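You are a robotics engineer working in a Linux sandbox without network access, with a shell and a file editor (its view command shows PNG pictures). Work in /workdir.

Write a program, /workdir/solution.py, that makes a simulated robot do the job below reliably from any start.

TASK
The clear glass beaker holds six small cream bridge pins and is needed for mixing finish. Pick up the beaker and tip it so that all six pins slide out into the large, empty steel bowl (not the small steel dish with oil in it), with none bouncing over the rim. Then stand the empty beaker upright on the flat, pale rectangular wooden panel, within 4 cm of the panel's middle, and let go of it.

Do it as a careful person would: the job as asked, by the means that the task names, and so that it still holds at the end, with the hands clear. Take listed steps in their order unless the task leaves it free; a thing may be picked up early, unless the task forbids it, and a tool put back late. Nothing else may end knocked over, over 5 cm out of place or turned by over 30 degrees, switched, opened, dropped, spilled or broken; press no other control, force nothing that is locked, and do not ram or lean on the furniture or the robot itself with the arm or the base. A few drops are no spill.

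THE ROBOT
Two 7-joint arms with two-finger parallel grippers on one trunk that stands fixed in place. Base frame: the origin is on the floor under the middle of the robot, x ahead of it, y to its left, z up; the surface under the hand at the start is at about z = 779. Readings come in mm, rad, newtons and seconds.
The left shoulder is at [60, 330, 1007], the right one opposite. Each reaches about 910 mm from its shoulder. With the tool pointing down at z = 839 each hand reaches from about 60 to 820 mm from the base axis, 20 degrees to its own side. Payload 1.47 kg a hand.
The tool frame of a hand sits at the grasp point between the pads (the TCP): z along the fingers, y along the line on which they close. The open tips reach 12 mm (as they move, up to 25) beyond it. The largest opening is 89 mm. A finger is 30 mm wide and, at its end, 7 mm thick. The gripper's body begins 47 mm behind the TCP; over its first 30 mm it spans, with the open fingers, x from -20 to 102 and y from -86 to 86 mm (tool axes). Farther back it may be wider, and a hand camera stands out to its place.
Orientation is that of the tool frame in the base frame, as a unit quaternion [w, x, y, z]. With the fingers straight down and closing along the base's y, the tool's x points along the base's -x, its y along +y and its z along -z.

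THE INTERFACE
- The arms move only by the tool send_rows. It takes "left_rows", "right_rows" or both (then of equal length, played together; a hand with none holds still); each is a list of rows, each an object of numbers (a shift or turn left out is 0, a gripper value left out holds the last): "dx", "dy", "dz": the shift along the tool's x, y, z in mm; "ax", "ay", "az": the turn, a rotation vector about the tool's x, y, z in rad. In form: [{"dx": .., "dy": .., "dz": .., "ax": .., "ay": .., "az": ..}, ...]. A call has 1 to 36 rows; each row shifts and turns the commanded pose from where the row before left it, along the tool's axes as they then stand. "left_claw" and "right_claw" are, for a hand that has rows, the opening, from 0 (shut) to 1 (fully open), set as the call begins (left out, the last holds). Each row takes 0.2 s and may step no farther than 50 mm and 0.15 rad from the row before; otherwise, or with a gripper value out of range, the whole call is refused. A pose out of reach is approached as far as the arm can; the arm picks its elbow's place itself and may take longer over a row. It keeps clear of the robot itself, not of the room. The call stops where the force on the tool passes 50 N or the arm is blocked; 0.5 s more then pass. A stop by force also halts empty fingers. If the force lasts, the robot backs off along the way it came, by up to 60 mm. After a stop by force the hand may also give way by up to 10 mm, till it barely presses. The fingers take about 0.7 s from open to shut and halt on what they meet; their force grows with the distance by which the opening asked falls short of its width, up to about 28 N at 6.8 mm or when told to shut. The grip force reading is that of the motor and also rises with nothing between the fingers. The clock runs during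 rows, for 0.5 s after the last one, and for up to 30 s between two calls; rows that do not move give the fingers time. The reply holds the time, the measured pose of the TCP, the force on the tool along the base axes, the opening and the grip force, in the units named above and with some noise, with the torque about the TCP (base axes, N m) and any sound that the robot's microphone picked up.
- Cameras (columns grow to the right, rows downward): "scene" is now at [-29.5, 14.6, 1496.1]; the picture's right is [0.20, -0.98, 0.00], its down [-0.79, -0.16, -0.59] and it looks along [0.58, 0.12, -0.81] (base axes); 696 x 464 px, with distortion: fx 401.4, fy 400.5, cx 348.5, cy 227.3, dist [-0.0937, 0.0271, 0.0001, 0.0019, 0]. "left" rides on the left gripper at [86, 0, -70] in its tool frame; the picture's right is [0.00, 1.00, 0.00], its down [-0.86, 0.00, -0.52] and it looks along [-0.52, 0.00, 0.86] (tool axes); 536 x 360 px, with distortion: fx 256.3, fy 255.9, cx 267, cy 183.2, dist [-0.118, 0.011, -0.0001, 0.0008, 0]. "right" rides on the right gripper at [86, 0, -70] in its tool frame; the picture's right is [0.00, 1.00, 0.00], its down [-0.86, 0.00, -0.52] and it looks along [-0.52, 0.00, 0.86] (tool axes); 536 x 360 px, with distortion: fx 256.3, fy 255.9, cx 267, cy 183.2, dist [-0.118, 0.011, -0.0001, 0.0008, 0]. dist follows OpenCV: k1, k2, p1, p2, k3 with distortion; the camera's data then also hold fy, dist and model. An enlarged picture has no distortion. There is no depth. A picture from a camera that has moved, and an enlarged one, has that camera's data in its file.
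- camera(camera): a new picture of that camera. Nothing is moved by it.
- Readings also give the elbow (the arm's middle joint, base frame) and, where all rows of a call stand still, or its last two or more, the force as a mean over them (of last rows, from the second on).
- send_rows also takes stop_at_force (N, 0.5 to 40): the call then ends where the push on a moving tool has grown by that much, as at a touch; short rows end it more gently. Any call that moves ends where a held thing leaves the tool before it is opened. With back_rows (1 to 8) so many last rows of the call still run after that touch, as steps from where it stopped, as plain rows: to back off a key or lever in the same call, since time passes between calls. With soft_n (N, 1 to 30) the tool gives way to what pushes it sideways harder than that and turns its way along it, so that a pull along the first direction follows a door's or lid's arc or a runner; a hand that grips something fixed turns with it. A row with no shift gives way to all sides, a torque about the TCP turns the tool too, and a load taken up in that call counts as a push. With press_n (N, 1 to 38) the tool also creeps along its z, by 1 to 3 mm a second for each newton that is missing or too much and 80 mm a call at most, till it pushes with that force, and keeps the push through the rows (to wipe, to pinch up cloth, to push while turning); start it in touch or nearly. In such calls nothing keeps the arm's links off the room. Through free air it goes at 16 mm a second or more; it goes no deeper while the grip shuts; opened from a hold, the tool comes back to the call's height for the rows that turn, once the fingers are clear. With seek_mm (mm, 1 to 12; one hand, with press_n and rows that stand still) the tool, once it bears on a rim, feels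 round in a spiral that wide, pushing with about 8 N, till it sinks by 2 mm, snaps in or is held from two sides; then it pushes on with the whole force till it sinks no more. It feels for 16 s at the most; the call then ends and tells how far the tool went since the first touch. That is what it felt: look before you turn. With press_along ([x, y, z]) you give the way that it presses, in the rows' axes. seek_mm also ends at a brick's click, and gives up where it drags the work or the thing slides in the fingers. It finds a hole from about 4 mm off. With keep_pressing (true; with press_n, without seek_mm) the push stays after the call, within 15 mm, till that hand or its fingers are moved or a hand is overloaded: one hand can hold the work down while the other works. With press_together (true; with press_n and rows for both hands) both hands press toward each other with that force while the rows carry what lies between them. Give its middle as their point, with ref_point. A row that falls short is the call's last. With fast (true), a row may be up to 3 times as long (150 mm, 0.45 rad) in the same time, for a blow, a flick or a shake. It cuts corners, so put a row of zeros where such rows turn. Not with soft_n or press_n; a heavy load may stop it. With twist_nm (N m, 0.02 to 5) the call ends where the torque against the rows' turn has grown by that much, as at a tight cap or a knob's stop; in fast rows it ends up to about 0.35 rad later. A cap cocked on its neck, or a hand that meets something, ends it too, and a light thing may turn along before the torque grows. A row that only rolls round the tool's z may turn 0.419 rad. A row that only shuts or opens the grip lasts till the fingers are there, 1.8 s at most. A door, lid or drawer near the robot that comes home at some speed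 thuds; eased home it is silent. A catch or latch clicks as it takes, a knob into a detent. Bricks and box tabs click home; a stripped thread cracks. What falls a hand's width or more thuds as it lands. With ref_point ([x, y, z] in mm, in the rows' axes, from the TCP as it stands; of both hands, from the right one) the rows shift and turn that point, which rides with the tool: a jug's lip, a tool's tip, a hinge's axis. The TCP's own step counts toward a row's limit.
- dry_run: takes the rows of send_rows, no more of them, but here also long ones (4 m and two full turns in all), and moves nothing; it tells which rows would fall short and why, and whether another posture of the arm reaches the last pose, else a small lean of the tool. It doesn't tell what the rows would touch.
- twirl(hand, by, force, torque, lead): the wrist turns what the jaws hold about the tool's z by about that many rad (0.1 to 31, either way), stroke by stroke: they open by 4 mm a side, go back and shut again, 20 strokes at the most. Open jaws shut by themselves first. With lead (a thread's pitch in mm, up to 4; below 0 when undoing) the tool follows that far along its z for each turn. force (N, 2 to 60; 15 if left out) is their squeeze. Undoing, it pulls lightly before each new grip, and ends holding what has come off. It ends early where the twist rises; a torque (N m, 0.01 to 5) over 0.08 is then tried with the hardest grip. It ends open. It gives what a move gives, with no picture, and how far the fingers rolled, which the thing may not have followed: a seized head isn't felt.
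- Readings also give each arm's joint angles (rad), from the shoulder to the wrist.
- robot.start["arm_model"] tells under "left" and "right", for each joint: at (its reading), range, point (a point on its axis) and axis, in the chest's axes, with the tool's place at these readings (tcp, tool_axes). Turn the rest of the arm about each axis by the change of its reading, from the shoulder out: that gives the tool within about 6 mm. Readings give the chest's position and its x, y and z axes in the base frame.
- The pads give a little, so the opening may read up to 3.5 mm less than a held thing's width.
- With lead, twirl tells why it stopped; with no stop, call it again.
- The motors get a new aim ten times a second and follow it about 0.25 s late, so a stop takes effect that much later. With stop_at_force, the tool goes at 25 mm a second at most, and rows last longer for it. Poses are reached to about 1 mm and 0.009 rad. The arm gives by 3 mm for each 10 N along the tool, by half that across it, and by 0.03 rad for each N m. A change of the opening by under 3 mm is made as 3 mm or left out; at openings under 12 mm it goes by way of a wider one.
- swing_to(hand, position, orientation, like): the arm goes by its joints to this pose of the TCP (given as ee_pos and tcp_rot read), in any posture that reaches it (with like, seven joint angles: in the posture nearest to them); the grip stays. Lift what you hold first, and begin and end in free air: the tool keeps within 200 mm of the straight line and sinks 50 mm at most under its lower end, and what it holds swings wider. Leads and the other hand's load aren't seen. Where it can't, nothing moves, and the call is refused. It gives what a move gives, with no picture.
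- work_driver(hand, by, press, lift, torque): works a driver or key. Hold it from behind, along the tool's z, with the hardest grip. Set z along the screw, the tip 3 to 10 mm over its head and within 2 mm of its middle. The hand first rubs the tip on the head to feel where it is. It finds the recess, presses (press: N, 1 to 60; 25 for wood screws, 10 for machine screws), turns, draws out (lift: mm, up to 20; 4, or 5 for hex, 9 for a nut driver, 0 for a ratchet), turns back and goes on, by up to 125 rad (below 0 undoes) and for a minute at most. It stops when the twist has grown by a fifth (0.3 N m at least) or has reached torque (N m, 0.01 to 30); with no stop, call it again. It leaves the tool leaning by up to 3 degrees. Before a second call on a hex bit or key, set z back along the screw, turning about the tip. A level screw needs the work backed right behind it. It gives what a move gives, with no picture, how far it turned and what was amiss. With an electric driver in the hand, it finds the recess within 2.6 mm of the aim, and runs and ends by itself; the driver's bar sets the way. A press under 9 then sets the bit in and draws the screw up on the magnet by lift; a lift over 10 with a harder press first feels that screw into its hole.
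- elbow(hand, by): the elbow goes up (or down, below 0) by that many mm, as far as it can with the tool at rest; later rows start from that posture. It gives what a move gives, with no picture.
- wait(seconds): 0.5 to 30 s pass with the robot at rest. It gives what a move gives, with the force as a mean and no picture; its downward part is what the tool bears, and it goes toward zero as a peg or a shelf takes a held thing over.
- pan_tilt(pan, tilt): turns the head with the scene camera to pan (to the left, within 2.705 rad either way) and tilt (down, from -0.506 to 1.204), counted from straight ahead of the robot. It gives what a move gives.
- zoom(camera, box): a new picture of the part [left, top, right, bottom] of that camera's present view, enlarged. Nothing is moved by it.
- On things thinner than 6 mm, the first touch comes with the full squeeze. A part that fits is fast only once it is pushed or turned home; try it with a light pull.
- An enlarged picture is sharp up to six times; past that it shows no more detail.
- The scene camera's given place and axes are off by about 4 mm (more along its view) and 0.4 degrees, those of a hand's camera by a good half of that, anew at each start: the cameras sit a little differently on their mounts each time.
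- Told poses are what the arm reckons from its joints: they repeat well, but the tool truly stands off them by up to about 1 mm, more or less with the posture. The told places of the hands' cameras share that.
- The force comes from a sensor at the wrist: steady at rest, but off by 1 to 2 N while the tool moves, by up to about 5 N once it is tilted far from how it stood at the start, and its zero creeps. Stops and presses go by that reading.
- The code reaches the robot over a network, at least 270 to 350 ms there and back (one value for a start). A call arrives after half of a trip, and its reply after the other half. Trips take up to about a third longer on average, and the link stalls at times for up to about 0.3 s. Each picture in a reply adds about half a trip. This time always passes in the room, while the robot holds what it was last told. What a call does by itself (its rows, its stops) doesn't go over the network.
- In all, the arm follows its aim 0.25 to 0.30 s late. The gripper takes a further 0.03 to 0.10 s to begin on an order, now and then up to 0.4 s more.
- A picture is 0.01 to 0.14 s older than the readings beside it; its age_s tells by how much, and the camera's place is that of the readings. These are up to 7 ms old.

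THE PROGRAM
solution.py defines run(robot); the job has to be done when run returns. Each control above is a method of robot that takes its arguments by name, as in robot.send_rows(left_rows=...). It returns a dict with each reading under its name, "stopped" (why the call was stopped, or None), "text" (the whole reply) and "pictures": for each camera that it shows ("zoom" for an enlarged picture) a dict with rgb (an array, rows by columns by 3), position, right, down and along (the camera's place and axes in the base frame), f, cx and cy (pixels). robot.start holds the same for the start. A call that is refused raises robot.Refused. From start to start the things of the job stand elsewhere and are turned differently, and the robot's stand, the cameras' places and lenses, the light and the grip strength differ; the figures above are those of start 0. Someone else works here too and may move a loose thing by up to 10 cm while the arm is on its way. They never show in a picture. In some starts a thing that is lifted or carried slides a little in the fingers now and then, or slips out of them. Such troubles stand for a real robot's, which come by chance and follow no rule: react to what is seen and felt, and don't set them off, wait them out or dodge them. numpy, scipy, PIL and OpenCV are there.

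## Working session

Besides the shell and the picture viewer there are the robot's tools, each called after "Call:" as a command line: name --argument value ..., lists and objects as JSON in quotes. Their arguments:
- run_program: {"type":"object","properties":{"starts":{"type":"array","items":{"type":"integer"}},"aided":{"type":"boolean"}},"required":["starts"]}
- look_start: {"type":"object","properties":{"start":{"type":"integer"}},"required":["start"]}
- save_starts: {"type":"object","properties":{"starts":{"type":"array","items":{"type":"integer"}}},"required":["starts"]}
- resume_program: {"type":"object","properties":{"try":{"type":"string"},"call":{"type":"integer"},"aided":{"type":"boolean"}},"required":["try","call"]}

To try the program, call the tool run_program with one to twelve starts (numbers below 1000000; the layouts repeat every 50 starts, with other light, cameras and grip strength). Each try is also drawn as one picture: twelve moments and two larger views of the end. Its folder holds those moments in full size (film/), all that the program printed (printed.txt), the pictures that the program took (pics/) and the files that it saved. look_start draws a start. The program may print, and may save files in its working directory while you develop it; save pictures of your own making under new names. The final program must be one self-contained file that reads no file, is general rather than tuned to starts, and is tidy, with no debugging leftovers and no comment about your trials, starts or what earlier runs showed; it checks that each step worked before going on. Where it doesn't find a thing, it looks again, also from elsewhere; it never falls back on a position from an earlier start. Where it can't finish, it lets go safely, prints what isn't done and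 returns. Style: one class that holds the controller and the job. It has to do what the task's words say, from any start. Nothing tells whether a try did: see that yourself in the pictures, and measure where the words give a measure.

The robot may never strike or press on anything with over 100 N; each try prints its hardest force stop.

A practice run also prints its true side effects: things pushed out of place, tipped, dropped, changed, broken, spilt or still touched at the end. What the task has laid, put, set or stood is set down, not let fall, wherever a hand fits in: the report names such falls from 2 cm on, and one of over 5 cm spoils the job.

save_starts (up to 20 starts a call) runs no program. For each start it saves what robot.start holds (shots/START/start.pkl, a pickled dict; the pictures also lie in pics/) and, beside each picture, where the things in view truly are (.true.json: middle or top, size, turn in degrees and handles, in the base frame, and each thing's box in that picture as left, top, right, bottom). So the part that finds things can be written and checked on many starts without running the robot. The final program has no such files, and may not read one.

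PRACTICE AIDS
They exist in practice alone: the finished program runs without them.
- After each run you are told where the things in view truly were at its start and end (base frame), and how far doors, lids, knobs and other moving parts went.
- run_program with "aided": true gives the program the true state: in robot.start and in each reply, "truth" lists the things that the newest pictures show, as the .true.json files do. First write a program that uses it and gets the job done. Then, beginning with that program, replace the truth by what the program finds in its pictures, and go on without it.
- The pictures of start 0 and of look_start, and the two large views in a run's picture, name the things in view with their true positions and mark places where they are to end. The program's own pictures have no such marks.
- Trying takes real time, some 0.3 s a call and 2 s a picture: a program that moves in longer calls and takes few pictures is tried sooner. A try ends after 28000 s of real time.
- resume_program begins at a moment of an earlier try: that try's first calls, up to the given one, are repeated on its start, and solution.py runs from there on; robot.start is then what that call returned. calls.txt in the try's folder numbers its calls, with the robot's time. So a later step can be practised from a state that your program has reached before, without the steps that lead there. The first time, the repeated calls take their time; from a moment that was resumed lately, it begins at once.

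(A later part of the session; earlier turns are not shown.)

View /workdir/pics/a.png

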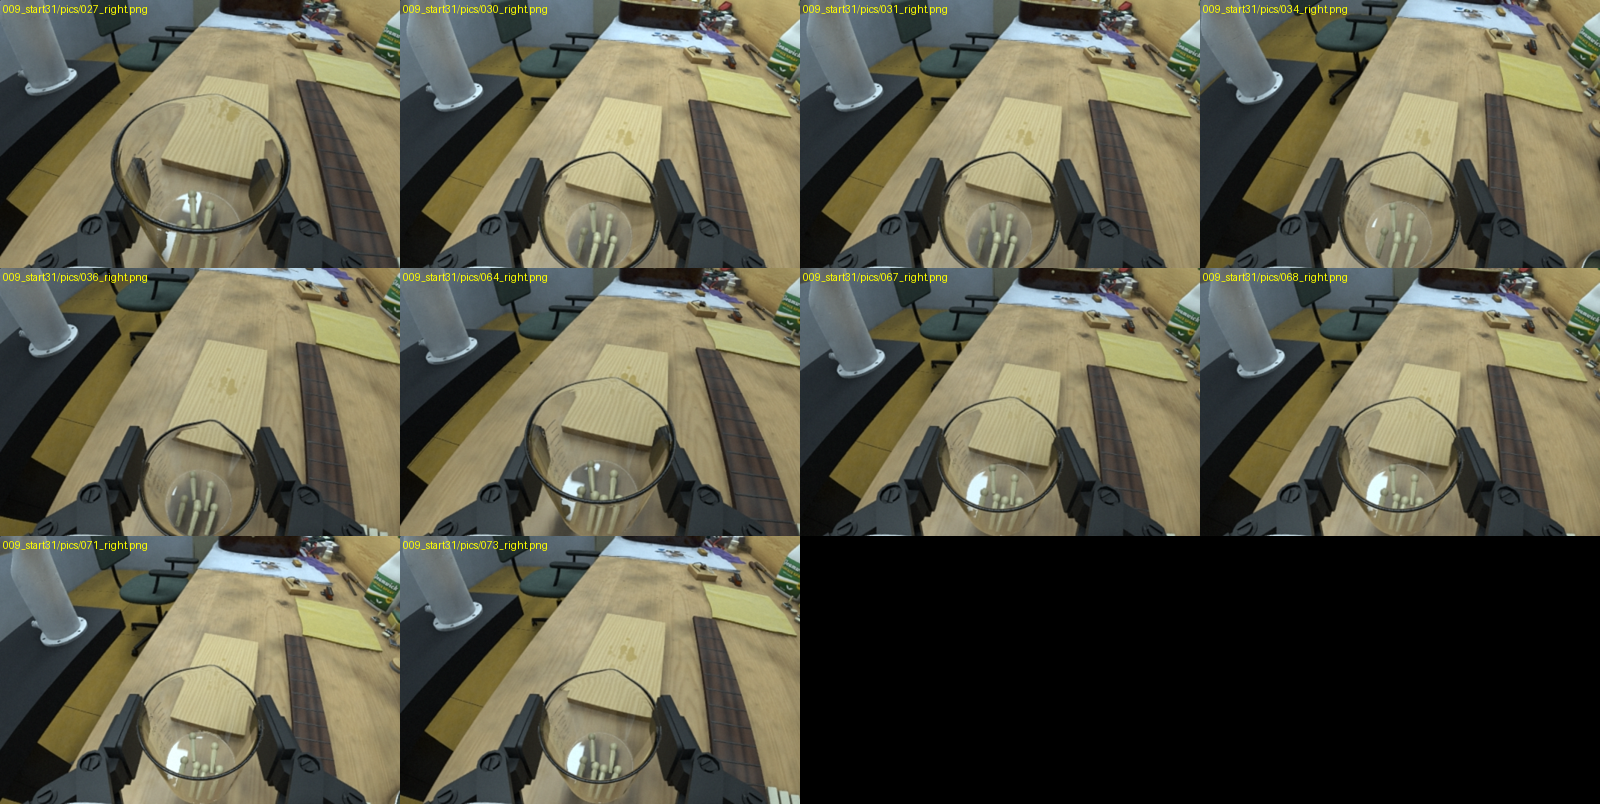

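```bash
cd /workdir && wc -l job.py devwrap.py && sed -n 1,420p job.py
```

```text
  741 job.py
   67 devwrap.py
  808 total
"""Tip the bridge pins from the beaker into the steel bowl, then stand the beaker on the panel.

The beaker is gripped from the side with the hand camera above it, so that the
camera sees its rim and contents all the time. It is tipped sideways, along the
bench, with the hand above it and the lip low over the bowl.

Lengths are in mm and angles in rad. Poses are 4 x 4 matrices in the base frame
and may come in stacks. The beaker's frame sits in the middle of its foot, with z
along its axis and x pointing away from the hand.
"""
import cv2
import numpy as np
from scipy.spatial.transform import Rotation

rad = np.radians
inv = np.linalg.inv

BENCH = 779.0
BEAKER_R, BEAKER_H = 35.0, 94.0
BOTTOM_R, BOTTOM_H = 31.4, 3.0
BOWL_R, BOWL_H, PIN_LEVEL = 73.5, 42.0, 17.0
PANEL_L, PANEL_W, PANEL_H = 200.0, 110.0, 12.0
GRIP_HEIGHT, GRIP_PITCH = 53.0, rad(12)
PINS = 6
ATTEMPTS = 8
LEAST_FIT = 0.42

# For each thing: the height and radius of its outline, the grid step of the search, the least score.
OUTLINES = {
    'beaker': (BEAKER_H, 36, 2.0, 0.38),
    'bowl': (BOWL_H, 76, 2.5, 0.55),
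    'panel': (PANEL_H, 115, 3.5, 0.80),
}

# Balls (x, y, z, radius) in the tool frame that cover fingers, knuckles, body, camera and wrist.
HAND = np.array([
    (0, 42, 6, 12), (0, -42, 6, 12), (0, 45, -15, 15), (0, -45, -15, 15),
    (0, 68, -62, 18), (0, -68, -62, 18), (0, 22, -80, 34), (0, -22, -80, 34),
    (0, 15, -115, 38), (0, -15, -115, 38), (86, 0, -70, 22), (0, 0, -170, 42), (0, 0, -220, 44),
], float)

# For each tilt in degrees: how far short of the bowl's middle the lip stays, and its height over the bench.
# At the first tilt the hand camera overlooks the bowl. From there the lip goes as low as the beaker's foot,
# which overhangs the bowl's surroundings, and the hand camera, which nears the far rim, allow.
LIP_TILT = (55, 65, 85, 95, 105, 115, 125, 145)
LIP_SHORT = (60, 20, 20, 20, 20, 20, 20, 20)
LIP_HEIGHT = (200, 135, 92, 76, 59, 49, 54, 84)


def shift(x=0.0, y=0.0, z=0.0):
    x, y, z = np.broadcast_arrays(x, y, z)
    pose = np.tile(np.eye(4), x.shape + (1, 1))
    pose[..., :3, 3] = np.stack([x, y, z], -1)
    return pose


def turn(axis, angle):
    x, y, z = np.eye(3)['xyz'.index(axis)] if isinstance(axis, str) else axis
    cross = np.array([[0, -z, y, 0], [z, 0, -x, 0], [-y, x, 0, 0], [0, 0, 0, 0]])
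    angle = np.asarray(angle, float)[..., None, None]
    return np.eye(4) + np.sin(angle) * cross + (1 - np.cos(angle)) * (cross @ cross)


def rotvec(pose):
    flat = Rotation.from_matrix(pose[..., :3, :3].reshape(-1, 3, 3)).as_rotvec()
    return flat.reshape(pose.shape[:-2] + (3,))


def place(pose, points):
    """Points given in the frame of a pose, or of each pose of a stack, in the base frame."""
    return np.asarray(points, float) @ np.swapaxes(pose[..., :3, :3], -1, -2) + pose[..., None, :3, 3]


def between(keys, mm, angle):
    """Poses that lead from the first key pose through the others in bounded steps."""
    keys = np.broadcast_arrays(*keys)
    poses = []
    for a, b in zip(keys, keys[1:]):
        way, spin = b[..., :3, 3] - a[..., :3, 3], rotvec(inv(a) @ b)
        need = max(np.linalg.norm(way, axis=-1).max() / mm, np.linalg.norm(spin, axis=-1).max() / angle)
        for t in np.linspace(0, 1, max(1, int(np.ceil(need))) + 1)[1:]:
            pose = a.copy()
            pose[..., :3, 3] += t * way
            part = Rotation.from_rotvec(t * spin.reshape(-1, 3)).as_matrix()
            pose[..., :3, :3] = a[..., :3, :3] @ part.reshape(spin.shape + (3,))
            poses.append(pose)
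    return poses


def bearing(vector):
    return np.arctan2(vector[..., 1], vector[..., 0])


def grid(*axes):
    return [values.ravel() for values in np.meshgrid(*axes, indexing='ij')]


def circle(count):
    angle = np.arange(count) * 2 * np.pi / count
    return np.c_[np.cos(angle), np.sin(angle), np.zeros(count)]


def project(pic, points):
    """Pixel places of base frame points; far outside the picture for those it cannot show."""
    ray = np.asarray(points, float) - pic['position']
    depth = np.maximum(ray @ pic['along'], 1e-3)
    x, y = ray @ pic['right'] / depth, ray @ pic['down'] / depth
    r2 = x * x + y * y
    k1, k2, p1, p2, k3 = pic.get('dist', np.zeros(5))
    gain = 1 + r2 * (k1 + r2 * (k2 + r2 * k3))
    u = pic['f'] * (x * gain + 2 * p1 * x * y + p2 * (r2 + 2 * x * x)) + pic['cx']
    v = pic.get('fy', pic['f']) * (y * gain + p1 * (r2 + 2 * y * y) + 2 * p2 * x * y) + pic['cy']
    return np.where((r2 < 2.6)[..., None], np.stack([u, v], -1), -1e4).astype(np.float32)


def sample(image, pixels):
    """Values of an image at a two-dimensional array of pixel places, and which of them lie in it."""
    u, v = pixels[..., 0], pixels[..., 1]
    seen = (u > 1) & (u < image.shape[1] - 2) & (v > 1) & (v < image.shape[0] - 2)
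    return cv2.remap(image, u, v, cv2.INTER_LINEAR), seen


def tones(rgb):
    """Log brightness, warmth (red over blue) and yellowness (green over red) of colours."""
    red, green, blue = np.moveaxis(np.log(rgb.astype(np.float32) + 4), -1, 0)
    return green, red - blue, green - red


def woody(light, warm):
    return (warm > 0.25) & (warm < 0.85) & (light > 4.3)


def overhead(pic, centre, height, cells, step):
    """Tones of a picture laid on a level plane: rows run along x, columns along y."""
    offsets = np.arange(-cells, cells + 1) * step
    x, y = np.meshgrid(centre[0] + offsets, centre[1] + offsets, indexing='ij')
    distance = np.linalg.norm(np.r_[centre, BENCH + height] - pic['position'])
    blur = max(0.5, 0.45 * step * pic['f'] / distance)
    image = cv2.GaussianBlur(pic['rgb'].astype(np.float32), (0, 0), blur)
    rgb, seen = sample(image, project(pic, np.dstack([x, y, np.full_like(x, BENCH + height)])))
    return (*tones(rgb), seen)


class BeakerJob:
    def __init__(self, robot):
        self.robot = robot
        self.state = robot.start
        self.hand = 'right'
        self.arms = {hand: self.read_arm(hand) for hand in ('left', 'right')}
        self.lenses = dict(robot.start['pictures'])
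        self.mounts = {hand: inv(self.tool(hand)) @ self.camera_pose(self.lenses[hand]) for hand in self.arms}
        self.places = {}
        self.front = None
        self.side_grip = shift(-4, 0, GRIP_HEIGHT) @ turn('y', np.pi / 2 + GRIP_PITCH) @ turn('z', np.pi)
        self.grip = None        # the tool's pose in the beaker's frame, while it is held
        self.rest = None        # the pose in which the beaker last stood, while the hand is at work on it
        self.way = None         # the way of pouring, while the beaker is over the bowl
        self.counted = None     # the number of pins seen in the bowl after the pour
        self.standing = False

    # ---- Moving ----

    def command(self, name, **arguments):
        self.state = getattr(self.robot, name)(**arguments)
        return self.state

    def reading(self, name, hand=None):
        return np.array(self.state[f'{hand or self.hand}_{name}'], float)

    def tool(self, hand=None):
        pose = shift(*self.reading('ee_pos', hand))
        pose[:3, :3] = Rotation.from_quat(np.roll(self.reading('tcp_rot', hand), -1)).as_matrix()
        return pose

    def move(self, keys, mm=30.0, angle=0.11, hand=None, **options):
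        """Leads the tool through key poses; tells whether it arrived."""
        hand = hand or self.hand
        poses = [self.tool(hand)]
        poses += between(poses + list(keys), mm, angle)
        steps = [inv(a) @ b for a, b in zip(poses, poses[1:])]
        names = ('dx', 'dy', 'dz', 'ax', 'ay', 'az')
        rows = [dict(zip(names, np.r_[step[:3, 3], rotvec(step)].tolist())) for step in steps]
        for first in range(0, len(rows), 36):
            if self.command('send_rows', **{f'{hand}_rows': rows[first:first + 36]}, **options)['stopped']:
                return False
        miss = inv(self.tool(hand)) @ poses[-1]
        return np.linalg.norm(miss[:3, 3]) < 5 and np.linalg.norm(rotvec(miss)) < 0.05

    def lead(self, keys, **options):
        if not self.move(keys, **options):
            raise RuntimeError('the hand did not get through')

    def set_claw(self, opening):
        self.command('send_rows', **{f'{self.hand}_rows': [{}] * 5, f'{self.hand}_claw': opening})

    def swing(self, pose, joints, hand=None):
        quaternion = np.roll(Rotation.from_matrix(pose[:3, :3]).as_quat(), 1)
        self.command('swing_to', hand=hand or self.hand, position=pose[:3, 3].tolist(),
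                     orientation=quaternion.tolist(), like=np.asarray(joints).tolist())
        if self.state['stopped']:
            raise RuntimeError('the arm did not get through')

    def park(self, hand):
        """Takes an empty hand up and out to its own side, with the fingers down."""
        shoulder = self.arms[hand]['points'][0]
        aside = shift(*(shoulder + [250, np.sign(shoulder[1]) * 130, 220])) @ turn('y', np.pi)
        if self.tool(hand)[2, 2] < -0.99:
            self.move([aside], mm=45, hand=hand)
        else:
            self.swing(aside, self.arms[hand]['joints'], hand)

    # ---- Foreseeing the arm's posture ----

    def read_arm(self, hand):
        model = self.robot.start['arm_model'][hand]
        chest = shift(*self.robot.start['chest position'])
        chest[:3, :3] = np.transpose(self.robot.start['chest axes'])
        tool = shift(*model['tcp'])
        tool[:3, :3] = Rotation.from_matrix(np.transpose(model['tool_axes'])).as_matrix()
        axes = model['axis'] @ chest[:3, :3].T
        return {'joints': np.array(model['at']), 'limits': np.transpose(model['range']), 'tool': chest @ tool,
                'points': place(chest, model['point']), 'axes': axes / np.linalg.norm(axes, axis=1, keepdims=True)}

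    def forward(self, joints):
        """Tool pose, joint places and joint axes for each row of joint angles."""
        arm = self.arms[self.hand]
        chain = np.tile(np.eye(4), (len(joints), 1, 1))
        points, axes = [], []
        for point, axis, change in zip(arm['points'], arm['axes'], (joints - arm['joints']).T):
            points.append(chain[:, :3, :3] @ point + chain[:, :3, 3])
            axes.append(chain[:, :3, :3] @ axis)
            chain = chain @ shift(*point) @ turn(axis, change) @ shift(*-point)
        return chain @ arm['tool'], np.stack(points, 1), np.stack(axes, 1)

    def reach(self, joints, goal, rounds):
        """Joint angles that reach the goal by the least change, as the arm does, and the miss in mm."""
        for left in range(rounds, -1, -1):
            tool, points, axes = self.forward(joints)
            error = np.c_[(goal[..., :3, 3] - tool[:, :3, 3]) / 1000, rotvec(goal @ inv(tool))]
            if left == 0:
                return joints, np.linalg.norm(error * np.repeat([1000, 200], 3), axis=1)
            effect = np.concatenate([np.cross(axes, tool[:, None, :3, 3] - points) / 1000, axes], 2)
            normal = np.swapaxes(effect, 1, 2) @ effect + 1e-4 * np.eye(6)
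            change = (effect @ np.linalg.solve(normal, error[..., None]))[..., 0]
            change /= np.maximum(1, 2 * np.abs(change).max(1, keepdims=True))
            joints = np.clip(joints + change, *self.arms[self.hand]['limits'])

    def postures(self, goals):
        """Elbow-up postures that reach the goals, and the index of the goal that each reaches."""
        shoulder = self.arms[self.hand]['points'][0]
        inward = -np.sign(shoulder[1]) * bearing(place(goals, [[0, 0, -250]])[:, 0] - shoulder)
        index, swivel = grid(np.arange(len(goals)), np.linspace(-0.9, 0.9, 5))
        seeds = np.tile([0, 0.55, 0, 2.1, 2.0, 1.1, -2.5], (len(index), 1))
        seeds[:, 0], seeds[:, 2] = inward[index] + swivel, -swivel
        joints, miss = self.reach(seeds, goals[index], 25)
        return joints[miss < 1], index[miss < 1]

    def clearance(self, joints):
        """The arm's room from bench and bowl, and from where tall things may stand behind and beside the bowl."""
        tool, points, axes = self.forward(joints)
        wrist, elbow, pivot = points[:, 5], points[:, 3], axes[:, 5]
        links = [wrist + 45 * pivot, wrist - 45 * pivot] + [wrist + t * (elbow - wrist) for t in (0.3, 0.55, 0.8, 1)]
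        balls = np.concatenate([place(tool, HAND[:, :3]), np.stack(links, 1)], 1)
        radii = np.r_[HAND[:, 3], 55, 55, 75, 60, 55, 70]
        back, left, up = np.moveaxis(place(inv(shift(*self.places['bowl'], BENCH) @ turn('z', self.front)), balls), -1, 0)

        def block(*gaps):
            return np.linalg.norm(np.maximum(gaps, 0), axis=0) + np.minimum(np.max(gaps, 0), 0)

        known = np.minimum(up, block(np.hypot(back, left) - BOWL_R, up - BOWL_H))
        unknown = np.min([block(BOWL_R - back, up - 330), block(left + BOWL_R, -90 - back, up - 75),
                          block(left + BOWL_R + 60, -90 - back, up - 130)], 0)
        return (known - radii).min(1), (unknown - radii).min(1)

    def strain(self, joints, keys):
        """How near each route comes to any limit (0 is easy, above 3 unfit), and its last posture."""
        low, high = self.arms[self.hand]['limits']
        worst = 0
        for goal in between(keys, 45, 0.2):
            before = joints
            joints, miss = self.reach(joints, goal, 3)
            known, unknown = self.clearance(joints)
            worst = np.maximum(worst, np.c_[
                miss / 1.5,
                (0.35 - np.minimum(joints - low, high - joints).min(1)) / 0.3,
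                np.minimum((0.6 - joints[:, 5]) / 0.4, 2),
                np.maximum(joints[:, 3] - 2.5, 0.95 - joints[:, 3]) / 0.4,
                (np.abs(joints - before).max(1) - 0.25) / 0.3,
                (14 - known) / 5,
                np.minimum((15 - unknown) / 20, 1.3 - unknown / 300)])
        return np.linalg.norm(worst, axis=1), joints

    # ---- Seeing ----

    @staticmethod
    def camera_pose(pic):
        pose = shift(*pic['position'])
        pose[:3, :3] = np.c_[pic['right'], pic['down'], pic['along']]
        return pose

    def picture(self, camera):
        self.lenses[camera] = self.robot.camera(camera=camera)['pictures'][camera]
        return self.lenses[camera]

    def close_up(self, camera, point, radius):
        """An enlarged picture of the space round a point, or None if the camera doesn't face it."""
        lens = dict(self.lenses[camera])
        if camera in self.mounts:
            pose = self.tool(camera) @ self.mounts[camera]
            lens.update(zip(('right', 'down', 'along', 'position'), pose[:3].T))
        size = np.array(lens['rgb'].shape[1::-1])
        middle = project(lens, point)
        if np.any(middle < 0) or np.any(middle > size):
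            return None
        half = radius * lens['f'] / ((point - lens['position']) @ lens['along'])
        box = np.r_[np.maximum(middle - half, 0), np.minimum(middle + half, size)]
        return self.robot.zoom(camera=camera, box=[int(edge) for edge in box])['pictures']['zoom']

    def face(self, point):
        way = point - self.lenses['scene']['position']
        self.command('pan_tilt', pan=float(bearing(way)), tilt=float(min(1.2, np.arctan2(-way[2], np.hypot(*way[:2])))))
        self.picture('scene')

    @staticmethod
    def match(pic, thing, centre, reach):
        """The score and place of the best fit of a thing's top outline within reach of a centre."""
        height, radius, step, _ = OUTLINES[thing]
        cells, pad = int(reach / step), int((radius + 10) / step) + 2
        light, warm, yellow, seen = overhead(pic, centre, height, cells + pad, step)
        grey = np.clip((0.38 - warm) / 0.2, 0, 1) * (light > 3.2)
        wood = woody(light, warm)
        pale = (light + 4 * yellow) * wood

        def at(image, offset):
            i, j = np.round(offset[:2] / step).astype(int) + pad
            return image[i:i + 2 * cells + 1, j:j + 2 * cells + 1]

        def evidence(point, inner, outer):
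            if thing == 'beaker':
                dark = (np.minimum(at(light, inner), at(light, outer)) - at(light, point)) / 0.15
                return np.clip(dark, -0.3, 1) * (1 - at(grey, inner) * (1 - at(grey, outer)))
            if thing == 'bowl':
                border = np.minimum(np.abs(at(light, inner) - at(light, outer)), 0.4)
                return np.minimum(at(grey, inner), at(grey, 0.6 * point)) * np.maximum(1 - at(grey, outer), border)
            paler = np.clip((at(pale, inner) - at(pale, outer)) / 0.2, -0.5, 1)
            return paler * at(wood, inner) * at(wood, 0.7 * point)

        if thing == 'panel':
            sides = np.array([(x * PANEL_L / 2, s * PANEL_W / 2, 0, 0, s, 0) for s in (1, -1) for x in np.linspace(-0.9, 0.9, 10)]
                             + [(s * PANEL_L / 2, y * PANEL_W / 2, 0, s, 0, 0) for s in (1, -1) for y in np.linspace(-0.8, 0.8, 8)])
            shapes = [(place(yaw, sides[:, :3]), place(yaw, sides[:, 3:])) for yaw in turn('z', rad(np.arange(0, 180, 4)))]
        else:
            shapes = [(circle(48) * (BEAKER_R if thing == 'beaker' else BOWL_R), circle(48))]
        score = 0
        for points, normals in shapes:
            total, count = np.zeros((2, 2 * cells + 1, 2 * cells + 1), np.float32)
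            for point, gap in zip(points, normals * (4 if thing == 'beaker' else 5)):
                shown = at(seen, point - gap) & at(seen, point + gap)
                total += evidence(point, point - gap, point + gap) * shown
                count += shown
            score = np.maximum(score, total / np.maximum(count, 0.75 * len(points)))
        cell = np.indices(score.shape).reshape(2, -1).T
        near = np.linalg.norm(cell - cell[score.argmax()], axis=1) * step < 12
        return float(score.max()), centre + (cell[near & (score.ravel() >= score.max() - 0.04)].mean(0) - cells) * step

    def look_near(self, thing, cameras, reach=130):
        """Looks for a thing round its last place with one camera after another; tells whether it was seen.

        A thing that is partly hidden still counts as seen if it fits best where it was before.
        """
        height, radius, _, least = OUTLINES[thing]
        point, confirmed = np.r_[self.places[thing], BENCH + height], False
        for camera in cameras:
            if camera in self.arms and np.linalg.norm(self.tool(camera)[:3, 3] - point) < 260:
                pic = self.picture(camera)
            else:
                pic = self.close_up(camera, point, reach + radius)
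            if pic is not None:
                score, spot = self.match(pic, thing, point[:2], reach)
                if score >= least:
                    self.places[thing] = spot
                    return True
                confirmed |= reach > 100 and score > 0.7 * least and np.linalg.norm(spot - point[:2]) < 12
        return confirmed

    def search(self, thing, pictures):
        """Searches whole pictures for a thing and confirms the best fits in enlarged ones."""
        fits = [(*self.match(pic, thing, np.array([500.0, -50.0]), 800), camera) for camera, pic in pictures.items()]
        for score, spot, camera in sorted(fits, key=lambda fit: -fit[0]):
            if score > 0.8 * OUTLINES[thing][3]:
                self.places[thing] = spot
                if self.look_near(thing, [camera], 30):
                    return True
        self.places.pop(thing, None)
        return False

    def find(self, thing):
        """Searches the whole bench for a thing with the hands out of the way, turning the head if need be."""
        self.park(self.hand)
        for heading in (-0.2, -0.9, 0.5):
            self.face(place(turn('z', heading), [[550, 0, BENCH]])[0])
            if self.search(thing, {camera: self.picture(camera) for camera in self.lenses}):
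                return
        raise RuntimeError(f'the {thing} cannot be found')

    def bench_direction(self, pic):
        """The direction that leads into the bench, from the longest straight border of its wood."""
        light, warm, _, seen = overhead(pic, self.places['beaker'], 0, 200, 3.0)
        border = cv2.morphologyEx(woody(light, warm).astype(np.uint8), cv2.MORPH_GRADIENT, np.ones((3, 3)))
        lines = cv2.HoughLines(border * cv2.erode(seen.astype(np.uint8), np.ones((9, 9))), 1, rad(1), 60)
        toward = bearing(self.places['beaker'])
        if lines is None:
            return toward
        return toward + (np.pi / 4 - lines[0, 0, 1] - toward) % (np.pi / 2) - np.pi / 4

    @staticmethod
    def fit_beaker(pic, guess, ranges):
        """The score and pose of the beaker near a guess, from its rim and bottom in a close picture.

        The ranges hold its least and greatest shift along its x, y and z and turn about the line between the pads.
```

```bash
cd /workdir && sed -n 420,900p job.py
```

```text
        The ranges hold its least and greatest shift along its x, y and z and turn about the line between the pads.
        """
        light = cv2.GaussianBlur(tones(pic['rgb'])[0], (0, 0), 0.8)
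        slope_u, slope_v = cv2.Sobel(light, -1, 1, 0, scale=1 / 8), cv2.Sobel(light, -1, 0, 1, scale=1 / 8)
        edges = np.dstack([slope_u ** 2 - slope_v ** 2, 2 * slope_u * slope_v, slope_u ** 2 + slope_v ** 2])
        ring = circle(40)
        far_half = ring[ring[:, 0] > 0.05]
        outline = np.r_[ring * BEAKER_R + [0, 0, BEAKER_H], far_half * BOTTOM_R + [0, 0, BOTTOM_H]]
        onward = outline + np.cross([0, 0, 1], np.r_[ring, far_half])

        def poses(x, y, z, pitch):
            return guess @ shift(z=GRIP_HEIGHT) @ turn('y', pitch) @ shift(x, y, z - GRIP_HEIGHT)

        def scores(stack, directions):
            points = place(stack, outline)
            pixels = project(pic, points)
            along = project(pic, place(stack, onward)) - pixels
            normal = along[..., ::-1] * [1, -1] / (np.linalg.norm(along, axis=-1, keepdims=True) + 1e-6)
            found, seen = sample(directions, pixels)
            u, v = np.moveaxis(normal, -1, 0)
            edge = (found[..., 0] * (u * u - v * v) + found[..., 1] * 2 * u * v) * seen
            gap = normal * (1.5 + 2.2 * pic['f'] / np.linalg.norm(points - pic['position'], axis=-1, keepdims=True))
            on, inner, outer = (sample(light, (pixels + k * gap)[:, :40].astype(np.float32))[0] for k in (0, 1, -1))
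            dark = np.tanh(np.maximum(np.minimum(inner, outer) - on, -0.1) / 0.35) * seen[:, :40]
            return (edge[:, :40].mean(1) + dark.mean(1) + 0.7 * edge[:, 40:].mean(1)) / 2.7

        steps = np.array([2, 2, 2, rad(3)]) * (np.ptp(ranges, axis=1) > 0)
        axes = [np.arange(low, high + 1e-6, step or 1) for (low, high), step in zip(ranges, steps)]
        for blur in (2.5, 1.5, 1.0, 1.0):
            smooth = cv2.GaussianBlur(edges, (0, 0), blur)
            directions = smooth[..., :2] / (smooth[..., 2:] + 1e-4)
            trials = np.transpose(grid(*axes))
            score = np.concatenate([scores(poses(*trials[i:i + 8000].T), directions) for i in range(0, len(trials), 8000)])
            best, steps = trials[score.argmax()], steps / 2
            axes = [np.unique(middle + step * np.arange(-3, 4)) for middle, step in zip(best, steps)]
        return float(score.max()), poses(*best)

    def count_pins(self):
        """The number of pins on the bowl's floor: bars of a colour that is warmer than the steel."""
        pic = self.close_up(self.hand, np.r_[self.places['bowl'], BENCH + PIN_LEVEL], 80) or self.picture(self.hand)
        light, warm, _, seen = overhead(pic, self.places['bowl'], PIN_LEVEL, 130, 0.5)
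        floor = seen & (np.hypot(*np.indices(light.shape) - 130) < 130)
        cream = np.clip((warm - np.median(warm[floor]) - 0.12) / 0.1, 0, 1) * floor
        if cream.max() < 1:
            return 0
        cream = np.pad(cream * np.clip(1 + (light - np.percentile(light[cream == 1], 90)) / 1.3, 0, 1), 32)
        x, y = (np.indices((65, 65)) - 32) * 0.5
        along = np.abs([x * np.cos(angle) + y * np.sin(angle) for angle in rad(np.arange(0, 180, 7.5))])
        across = np.roll(along, 12, 0)
        bars = (along < 13) & (across < 1.6)
        for count in range(PINS):
            fits = np.array([cv2.filter2D(cream, -1, bar / bar.sum())[32:-32, 32:-32] for bar in bars])
            if fits.max() < 0.36:
                return count
            k, i, j = np.unravel_index(fits.argmax(), fits.shape)
            cream[i:i + 65, j:j + 65] *= (along[k] > 15) | (across[k] > 3.2)
        return PINS

    # ---- The beaker in the hand ----

    def beaker(self):
        return self.tool() @ inv(self.grip)

    def holding(self):
        return self.grip is not None and self.reading('opening') > 1.5 * BEAKER_R

    def check_grip(self):
        """Sees how the beaker sits in the fingers now; tells whether that is still a good grip."""
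        ideal = self.tool() @ inv(self.side_grip)
        score, seen = self.fit_beaker(self.picture(self.hand), ideal, [(-16, 16), (-3, 3), (-50, 40), rad([-60, 24])])
        if score > LEAST_FIT:
            seen = seen @ shift(y=-(inv(ideal) @ seen)[1, 3])
            change = self.grip @ inv(self.tool()) @ seen
            if np.linalg.norm(place(change, [[0, 0, GRIP_HEIGHT]]) - [0, 0, GRIP_HEIGHT]) > 6 or abs(rotvec(change)[1]) > rad(5):
                self.grip = inv(seen) @ self.tool()
        ahead, _, up = self.grip[:3, 3] - self.side_grip[:3, 3]
        return score > LEAST_FIT and abs(ahead) < 10 and abs(up) < 18 and abs(rotvec(self.grip @ inv(self.side_grip))[1]) < rad(15)

    def carry(self, beakers, firmly=False, **options):
        """Leads the held beaker through poses and sees that it is still held, firmly if that is asked."""
        arrived = self.move([pose @ self.grip for pose in beakers], **{'mm': 24, 'angle': 0.08, **options})
        if not self.holding():
            raise RuntimeError('the beaker has slipped out of the fingers')
        if not arrived:
            raise RuntimeError('the beaker could not be carried where it should go')
        if not self.check_grip() and firmly:
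            raise RuntimeError('the beaker has slid in the fingers')

    @staticmethod
    def upright(spot, height, heading):
        return shift(spot[0], spot[1], BENCH + height) @ turn('z', heading)

    def beside(self, beaker, back, up):
        """The tool's pose on its way to the grip of a standing beaker."""
        return beaker @ shift(-back, 0, up) @ self.side_grip

    def tipped(self, degrees, way):
        """The beaker tilted over the bowl; way is the pour's heading, the hand's lean and the lip's side offset."""
        heading, lean, aside = way
        short, height = (np.interp(degrees, LIP_TILT, table) for table in (LIP_SHORT, LIP_HEIGHT))
        lip = self.upright(self.places['bowl'], height, heading) @ shift(-short, aside)
        return lip @ turn('y', rad(degrees)) @ shift(-BEAKER_R, 0, -BEAKER_H) @ turn('z', -lean)

    def pour_ways(self):
        return np.array(grid(self.front + rad([90, 75, 105]), rad([12, 24, 0, 36]), [15, 6]))

    def side_headings(self, spot):
        shoulder = self.arms[self.hand]['points'][0]
        return bearing(spot - shoulder[:2]) - np.sign(shoulder[1]) * rad(np.arange(0, 111, 10.0))

    # ---- Choosing the easiest way ----

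    def plan_grip(self):
        """The heading and posture for the grip from which the rest of the job is easiest."""
        headings = self.side_headings(self.places['beaker'])
        joints, index = self.postures(self.beside(self.upright(self.places['beaker'], 0, headings), 80, 190))
        if not len(joints):
            raise RuntimeError('the beaker is out of reach')
        beakers = self.upright(self.places['beaker'], 0, headings[index])
        route = [self.beside(beakers, back, up) for back, up in ((80, 190), (80, 8), (0, 0), (0, 60))]
        strain, lifted = self.strain(joints, route)
        best = np.argsort(strain, kind='stable')[:12]
        if self.counted is None:
            ways = self.pour_ways()
            grips, way = grid(best, np.arange(ways.shape[1]))
            pour = [self.tipped(tilt, ways[:, way]) @ self.side_grip for tilt in LIP_TILT[:-1]]
            further = self.strain(lifted[grips], [route[-1][grips]] + pour)[0].reshape(len(best), -1).min(1)
            best = best[np.argsort(np.hypot(strain[best], further), kind='stable')]
        if strain[best[0]] > 3:
            raise RuntimeError('there is no room to grip the beaker')
        return headings[index[best[0]]], joints[best[0]]

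    def easiest(self, route, deed):
        """The index of the easiest among routes of the held beaker, given as a stack of poses for each key."""
        joints = np.tile(self.reading('joint angles'), (len(route[0]), 1))
        strain = self.strain(joints, [self.tool()] + [poses @ self.grip for poses in route])[0]
        if strain.min() > 3:
            raise RuntimeError(f'the {self.hand} arm cannot {deed} from this grip')
        return strain.argmin()

    def plan_pour(self):
        ways = self.pour_ways()
        return ways[:, self.easiest([self.tipped(tilt, ways) for tilt in LIP_TILT[:-1]], 'pour')]

    def plan_stand(self):
        beakers = self.upright(self.places['panel'], PANEL_H, self.side_headings(self.places['panel']))
        route = [beakers @ shift(-back, 0, up) for back, up in ((0, 35), (0, 0), (80, 8), (80, 100))]
        return beakers[self.easiest(route, 'reach the panel')]

    # ---- The job ----

    def survey(self):
        """Makes sure of the things' places and of the way that the bench runs."""
        self.park('left' if self.hand == 'right' else 'right')
        for thing in OUTLINES:
            if thing not in self.places or not self.look_near(thing, sorted(self.lenses, key=lambda camera: camera != 'scene')):
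                self.find(thing)
        self.face(np.r_[np.mean(list(self.places.values()), 0), BENCH])
        if self.front is None:
            self.front = self.bench_direction(self.lenses['scene'])

    def see_standing(self, guess, span, rise):
        """The pose of the standing beaker near a guess, as the hand camera sees it."""
        score, seen = self.fit_beaker(self.picture(self.hand), guess, [(-span, span), (-span, span), (-rise, rise), (0, 0)])
        if score < LEAST_FIT:
            raise RuntimeError('the beaker does not stand where it should')
        self.places['beaker'] = seen[:2, 3]
        seen[2, 3] = BENCH + (PANEL_H if seen[2, 3] - BENCH > PANEL_H / 2 else 0)
        return seen

    def pick_up(self):
        """Grips the standing beaker from the side and lifts it."""
        heading, joints = self.plan_grip()
        planned = self.upright(self.places['beaker'], 0, heading)
        self.swing(self.beside(planned, 80, 190), joints)
        self.rest = planned
        self.lead([self.beside(planned, 80, 110)])
        if not self.look_near('beaker', [self.hand]) or np.linalg.norm(self.places['beaker'] - planned[:2, 3]) > 25:
            raise RuntimeError('the beaker has been moved')
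        self.rest = self.see_standing(self.upright(self.places['beaker'], PANEL_H / 2, heading), 16, 12)
        for back, up, span in ((80, 8, 30), (35, 0, 8), (0, 0, 6)):
            self.lead([self.beside(self.rest, back, up)], mm=5, stop_at_force=6)
            self.rest = self.see_standing(self.rest, span, 12)
        self.standing = False
        self.set_claw(0.0)
        self.grip = inv(self.rest) @ self.tool()
        self.grip[1, 3] = 0
        self.rest = self.beaker()
        if not self.holding():
            raise RuntimeError('the fingers have missed the beaker')
        self.carry([self.rest @ shift(z=15)], firmly=True, mm=5)
        self.carry([self.rest @ shift(z=60)], firmly=True, mm=12)

    def overlook_bowl(self):
        """Brings the beaker, tilted a little, to where the hand camera overlooks the bowl."""
        for _ in range(3):
            aim, self.way = self.places['bowl'], self.plan_pour()
            self.carry([self.tipped(LIP_TILT[0], self.way)], firmly=True)
            if not self.look_near('bowl', [self.hand, 'scene']):
                break
            if np.linalg.norm(self.places['bowl'] - aim) < 20:
                return
        raise RuntimeError('the bowl has been moved')

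    def tip(self, first, last, **options):
        tilts = [first] + sorted((tilt for tilt in LIP_TILT if (tilt - first) * (last - tilt) > 0), reverse=last < first) + [last]
        self.carry([self.tipped(tilt, self.way) for tilt in tilts], **options)

    def pour(self):
        """Tips the pins into the bowl, farther if not all of them are seen there, and comes back upright."""
        for steepest in (125, 140):
            self.overlook_bowl()
            aim = self.places['bowl']
            self.tip(55, 85, firmly=True, mm=10, angle=0.04)
            if not self.look_near('bowl', [self.hand]) or np.linalg.norm(self.places['bowl'] - aim) > 20:
                self.places['bowl'] = aim
                raise RuntimeError('the bowl has been moved')
            self.places['bowl'] = aim
            self.tip(85, 98, firmly=True, mm=5, angle=0.022)
            self.tip(98, steepest, mm=5, angle=0.022)
            self.tip(steepest, 55, mm=12, angle=0.06)
            self.look_near('bowl', [self.hand])
            count = self.count_pins()
            if count == PINS:
                break
        self.counted = count
        self.come_back()

    def come_back(self):
        """Brings the beaker upright over the place where it stood, by way of the pour's first pose if it is tipped."""
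        tilt = np.degrees(np.arccos(min(1, self.beaker()[2, 2])))
        if self.way is not None and tilt > 60:
            self.tip(tilt, 55, mm=12, angle=0.06)
        self.way = None
        self.carry([self.rest @ shift(z=60)])

    def stand_on_panel(self):
        """Stands the beaker on the middle of the panel and lets go."""
        other = 'left' if self.hand == 'right' else 'right'
        self.look_near('panel', ['scene', other])
        for _ in range(3):
            goal = self.plan_stand()
            self.carry([goal @ shift(z=35)])
            if not self.look_near('panel', [other, 'scene']):
                break
            if np.linalg.norm(self.places['panel'] - goal[:2, 3]) < 15:
                goal[:2, 3] = (goal[:2, 3] + self.places['panel']) / 2
                return self.put_down(goal)
        raise RuntimeError('the panel has been moved')

    def put_down(self, goal):
        """Lowers the beaker till it is felt to stand, and takes the hand away."""
        self.carry([goal @ shift(z=15)], mm=8)
        self.rest = goal
        for depth in (10, 14, 18):
            self.move([goal @ shift(z=-depth) @ self.grip], mm=1.5, stop_at_force=3)
            if self.state['stopped'] and self.beaker()[2, 3] < goal[2, 3] + 8:
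                break
        self.places['beaker'] = goal[:2, 3]
        self.let_go()

    def let_go(self):
        """Opens the fingers and draws them back from the beaker's place."""
        self.set_claw(1.0)
        self.grip = None
        back = 80 - np.linalg.norm(self.tool()[:2, 3] - self.rest[:2, 3])
        if back > 5 and self.tool()[2, 3] < BENCH + BEAKER_H + 30:
            self.lead([self.tool() @ shift(z=-back)], mm=12)

    def inspect(self):
        """Sees that the beaker stands upright near the middle of the panel."""
        self.lead([self.beside(self.rest, 80, 12)], mm=12)
        beaker = self.see_standing(self.rest, 30, 16)
        self.retreat()
        if not self.look_near('panel', sorted(self.lenses, key=lambda camera: camera != 'scene')):
            self.find('panel')
        if np.linalg.norm(beaker[:2, 3] - self.places['panel']) > 30:
            raise RuntimeError('the beaker stands too far from the middle of the panel')
        self.standing = True

    def retreat(self):
        """Puts a held beaker back where it stood and takes the hand up and clear."""
        if self.rest is None:
            return
        if self.holding():
            self.check_grip()
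            self.come_back()
            self.put_down(self.rest)
        elif self.grip is not None or self.tool()[2, 3] < BENCH + BEAKER_H + 30:
            self.let_go()
        self.move([shift(z=max(0, BENCH + 243 - self.tool()[2, 3])) @ self.tool()])
        if self.way is not None:
            self.move([self.beside(self.rest, 80, 190)])
        self.rest = self.way = None

    def run(self):
        for thing in OUTLINES:
            self.search(thing, self.robot.start['pictures'])
        for attempt in range(ATTEMPTS + 1):
            try:
                self.retreat()
                if attempt == ATTEMPTS:
                    break
                self.survey()
                self.pick_up()
                if self.counted is None:
                    self.pour()
                self.stand_on_panel()
                self.inspect()
                break
            except (RuntimeError, self.robot.Refused) as trouble:
                print(f'Setback: {trouble}.')
        if self.counted != PINS:
            print(f'Not done: {self.counted or 0} of the {PINS} pins were seen in the bowl.')
        if not self.standing:
            print('Not done: the beaker does not stand on the middle of the panel.')
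        if self.counted == PINS and self.standing:
            print('Done: the pins lie in the bowl and the beaker stands on the panel.')


def run(robot):
    BeakerJob(robot).run()
```

```bash
cd /workdir && cat devwrap.py && cat fitdata.py && cat data.py && ls runs
```

```text
# ---- development wrapper ----
import builtins as _b, pickle as _pk
np.set_printoptions(precision=1, suppress=True, linewidth=220)
_NAMES = {'beaker': 'mixing beaker', 'bowl': 'steel parts dish', 'panel': 'spruce panel'}
_LOG = open('log.txt', 'w')
def _log(*a):
    t = ' '.join(map(str, a)); _LOG.write(t + '\n'); _LOG.flush()
def print(*a):
    _log('>>', *a); _b.print(*a)
class _Spy:
    def __init__(s, r):
        s.r = r; s.start = r.start; s.Refused = r.Refused; s.T = {}; s.n = 0; s.pins = []; s.note(r.start)
    def note(s, rep):
        s.fresh = set()
        for t in rep.get('truth') or []:
            if t['name'] in _NAMES.values():
                old = s.T.get(t['name'])
                if old and (t['name'] != 'mixing beaker' or s.job.grip is None) and np.linalg.norm(np.subtract(old['centre'], t['centre'])) > 6:
                    print('   !! MOVED #%d' % s.n, t['name'], old['centre'], t['centre'], t['tilt'])
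                s.T[t['name']] = t; s.fresh.add(t['name'])
        s.pins = [t['centre'] for t in rep.get('truth') or [] if t['name'] == 'bridge pin']
    def __getattr__(s, name):
        def f(**k):
            s.n += 1
            try: rep = getattr(s.r, name)(**k)
            except s.Refused as e:
                print('   !! REFUSED', name, e); raise
            s.note(rep)
            if 'time' in rep:
                h = 'left' if 'left_rows' in k or k.get('hand') == 'left' else 'right'
                extra = [l[:150] for l in rep['text'].split('\n') if not l.startswith(('left_', 'right_', 'chest', 'head', 'time', 'right joints', 'left joints', 'stopped in'))]
                b = s.T.get('mixing beaker') if 'mixing beaker' in s.fresh else None
                _log('#%d %.0fs %s %s n%d' % (s.n, rep['time'], name, h[0], len(k.get(h + '_rows', []))), [round(x) for x in rep[h + '_ee_pos']], [round(x, 2) for x in rep[h + '_joint angles']], 'F', rep[h + '_contact_force'], 'op', rep[h + '_opening'], rep[h + '_finger_force'],
                      (b['centre'], b['tilt']) if b else '', ('STOP ' + str(rep['stopped'])[:90]) if rep['stopped'] else '')
                if rep['stopped'] and k.get('stop_at_force') != 3: print('   !! STOP #%d' % s.n, str(rep['stopped'])[:120])
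                if extra: print('   !! #%d' % s.n, extra)
            return rep
        return f
class _Dev(BeakerJob):
    def match(self, pic, thing, centre, reach, *a, **k):
        r = BeakerJob.match(pic, thing, centre, reach, *a, **k); t = self.robot.T.get(_NAMES[thing])
        _log('     match #%d' % self.robot.n, thing, 'reach', reach, '%.2f' % r[0], r[1], 'err', r[1] - t['centre'][:2] if t else '')
        return r
    def fit_beaker(self, pic, guess, ranges):
        sc, B = BeakerJob.fit_beaker(pic, guess, ranges); t = self.robot.T.get('mixing beaker')
        c = place(B, [[0, 0, 47.5]])[0]
        rel = self.side_grip @ inv(self.tool()) @ B
        _log('     rim #%d %.2f' % (self.robot.n, sc), 'in hand', place(rel, [[0, 0, GRIP_HEIGHT]])[0] - [0, 0, GRIP_HEIGHT], 'pitch %.1f' % np.degrees(rotvec(rel)[1]), 'tilt %.1f' % np.degrees(np.arccos(np.clip(B[2, 2], -1, 1))), 'err', (c - t['centre'], t['tilt']) if t else '')
        self.fits.append(dict(n=self.robot.n, pos=pic['position'], guess=guess, ranges=ranges, truth=t, score=sc, B=B)); _pk.dump(self.fits, open('fits.pkl', 'wb'))
        return sc, B
    def check_grip(self):
        g = self.grip; r = BeakerJob.check_grip(self)
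        if self.grip is not g: print('   !! slid #%d' % self.robot.n, self.side_grip[:3, 3] - self.grip[:3, 3], '%.0f deg' % -np.degrees(rotvec(self.grip @ inv(self.side_grip))[1]))
        return r
    def count_pins(self):
        n = BeakerJob.count_pins(self); _log('     count', n, self.robot.pins)
        if n != PINS: print('   !! count', n)
        return n
    def strain(self, joints, keys):
        s, q = BeakerJob.strain(self, joints, keys)
        _log('     strain min %.2f of %d' % (s.min(), len(s)), q[s.argmin()].round(2).tolist())
        return s, q
def run(robot):
    spy = _Spy(robot); j = spy.job = _Dev(spy); j.fits = []
    j.run()
import glob,pickle,json,numpy as np
from geo import loadpic
def fits(run):
    F=pickle.load(open(run+'/fits.pkl','rb'))
    metas={f[:-5]:json.load(open(f)) for f in sorted(glob.glob(run+'/pics/*_right.json')+glob.glob(run+'/pics/*_left.json'))}
    # calls.txt gives the order of the camera calls
    used=''
    for f in F:
        c=[k for k,m in metas.items() if np.abs(np.array(m['position'])-f['pos']).max()<0.06 and k>=used]
        f['file']=used=c[0] if len(c)==1 or c[0]!=used else c[1]
    return F
import re,glob,ast,numpy as np
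from geo import loadpic
def rims(run):
    """(call number, pic file, last truth, line) for each rim fit of an old style run"""
    lines=open(run+'/printed.txt').read().split('\n')
    files=sorted(glob.glob(run+'/pics/*_right.png'))[1:]
    out=[];k=0;truth=None
    calls=[l.split() for l in open(run+'/calls.txt')]
    cams=[int(c[0]) for c in calls if c[3]=='camera'][1:]
    for l in lines:
        m=re.search(r'\(\[([-\d., ]+)\], (\d+)\)',l)
        if l.startswith('#') and m: truth=(np.array(ast.literal_eval(m.group(1))),int(m.group(2)))
        m=re.match(r'\s+rim #(\d+)',l)
        if m:
            n=int(m.group(1)); out.append((n,files[cams.index(n)][:-4],truth,l))
    return out
if __name__=='__main__':
    for r in rims('runs/007_start5'): print(r[:3])
003_start0
004_start0
005_start0
006_start0
007_start1
007_start10
007_start2
007_start21
007_start3
007_start4
007_start5
007_start8
008_start11
008_start12
008_start5
008_start6
008_start7
008_start9
009_start13
009_start14
009_start15
009_start16
009_start17
009_start18
009_start19
009_start20
009_start22
009_start23
009_start27
009_start31
```

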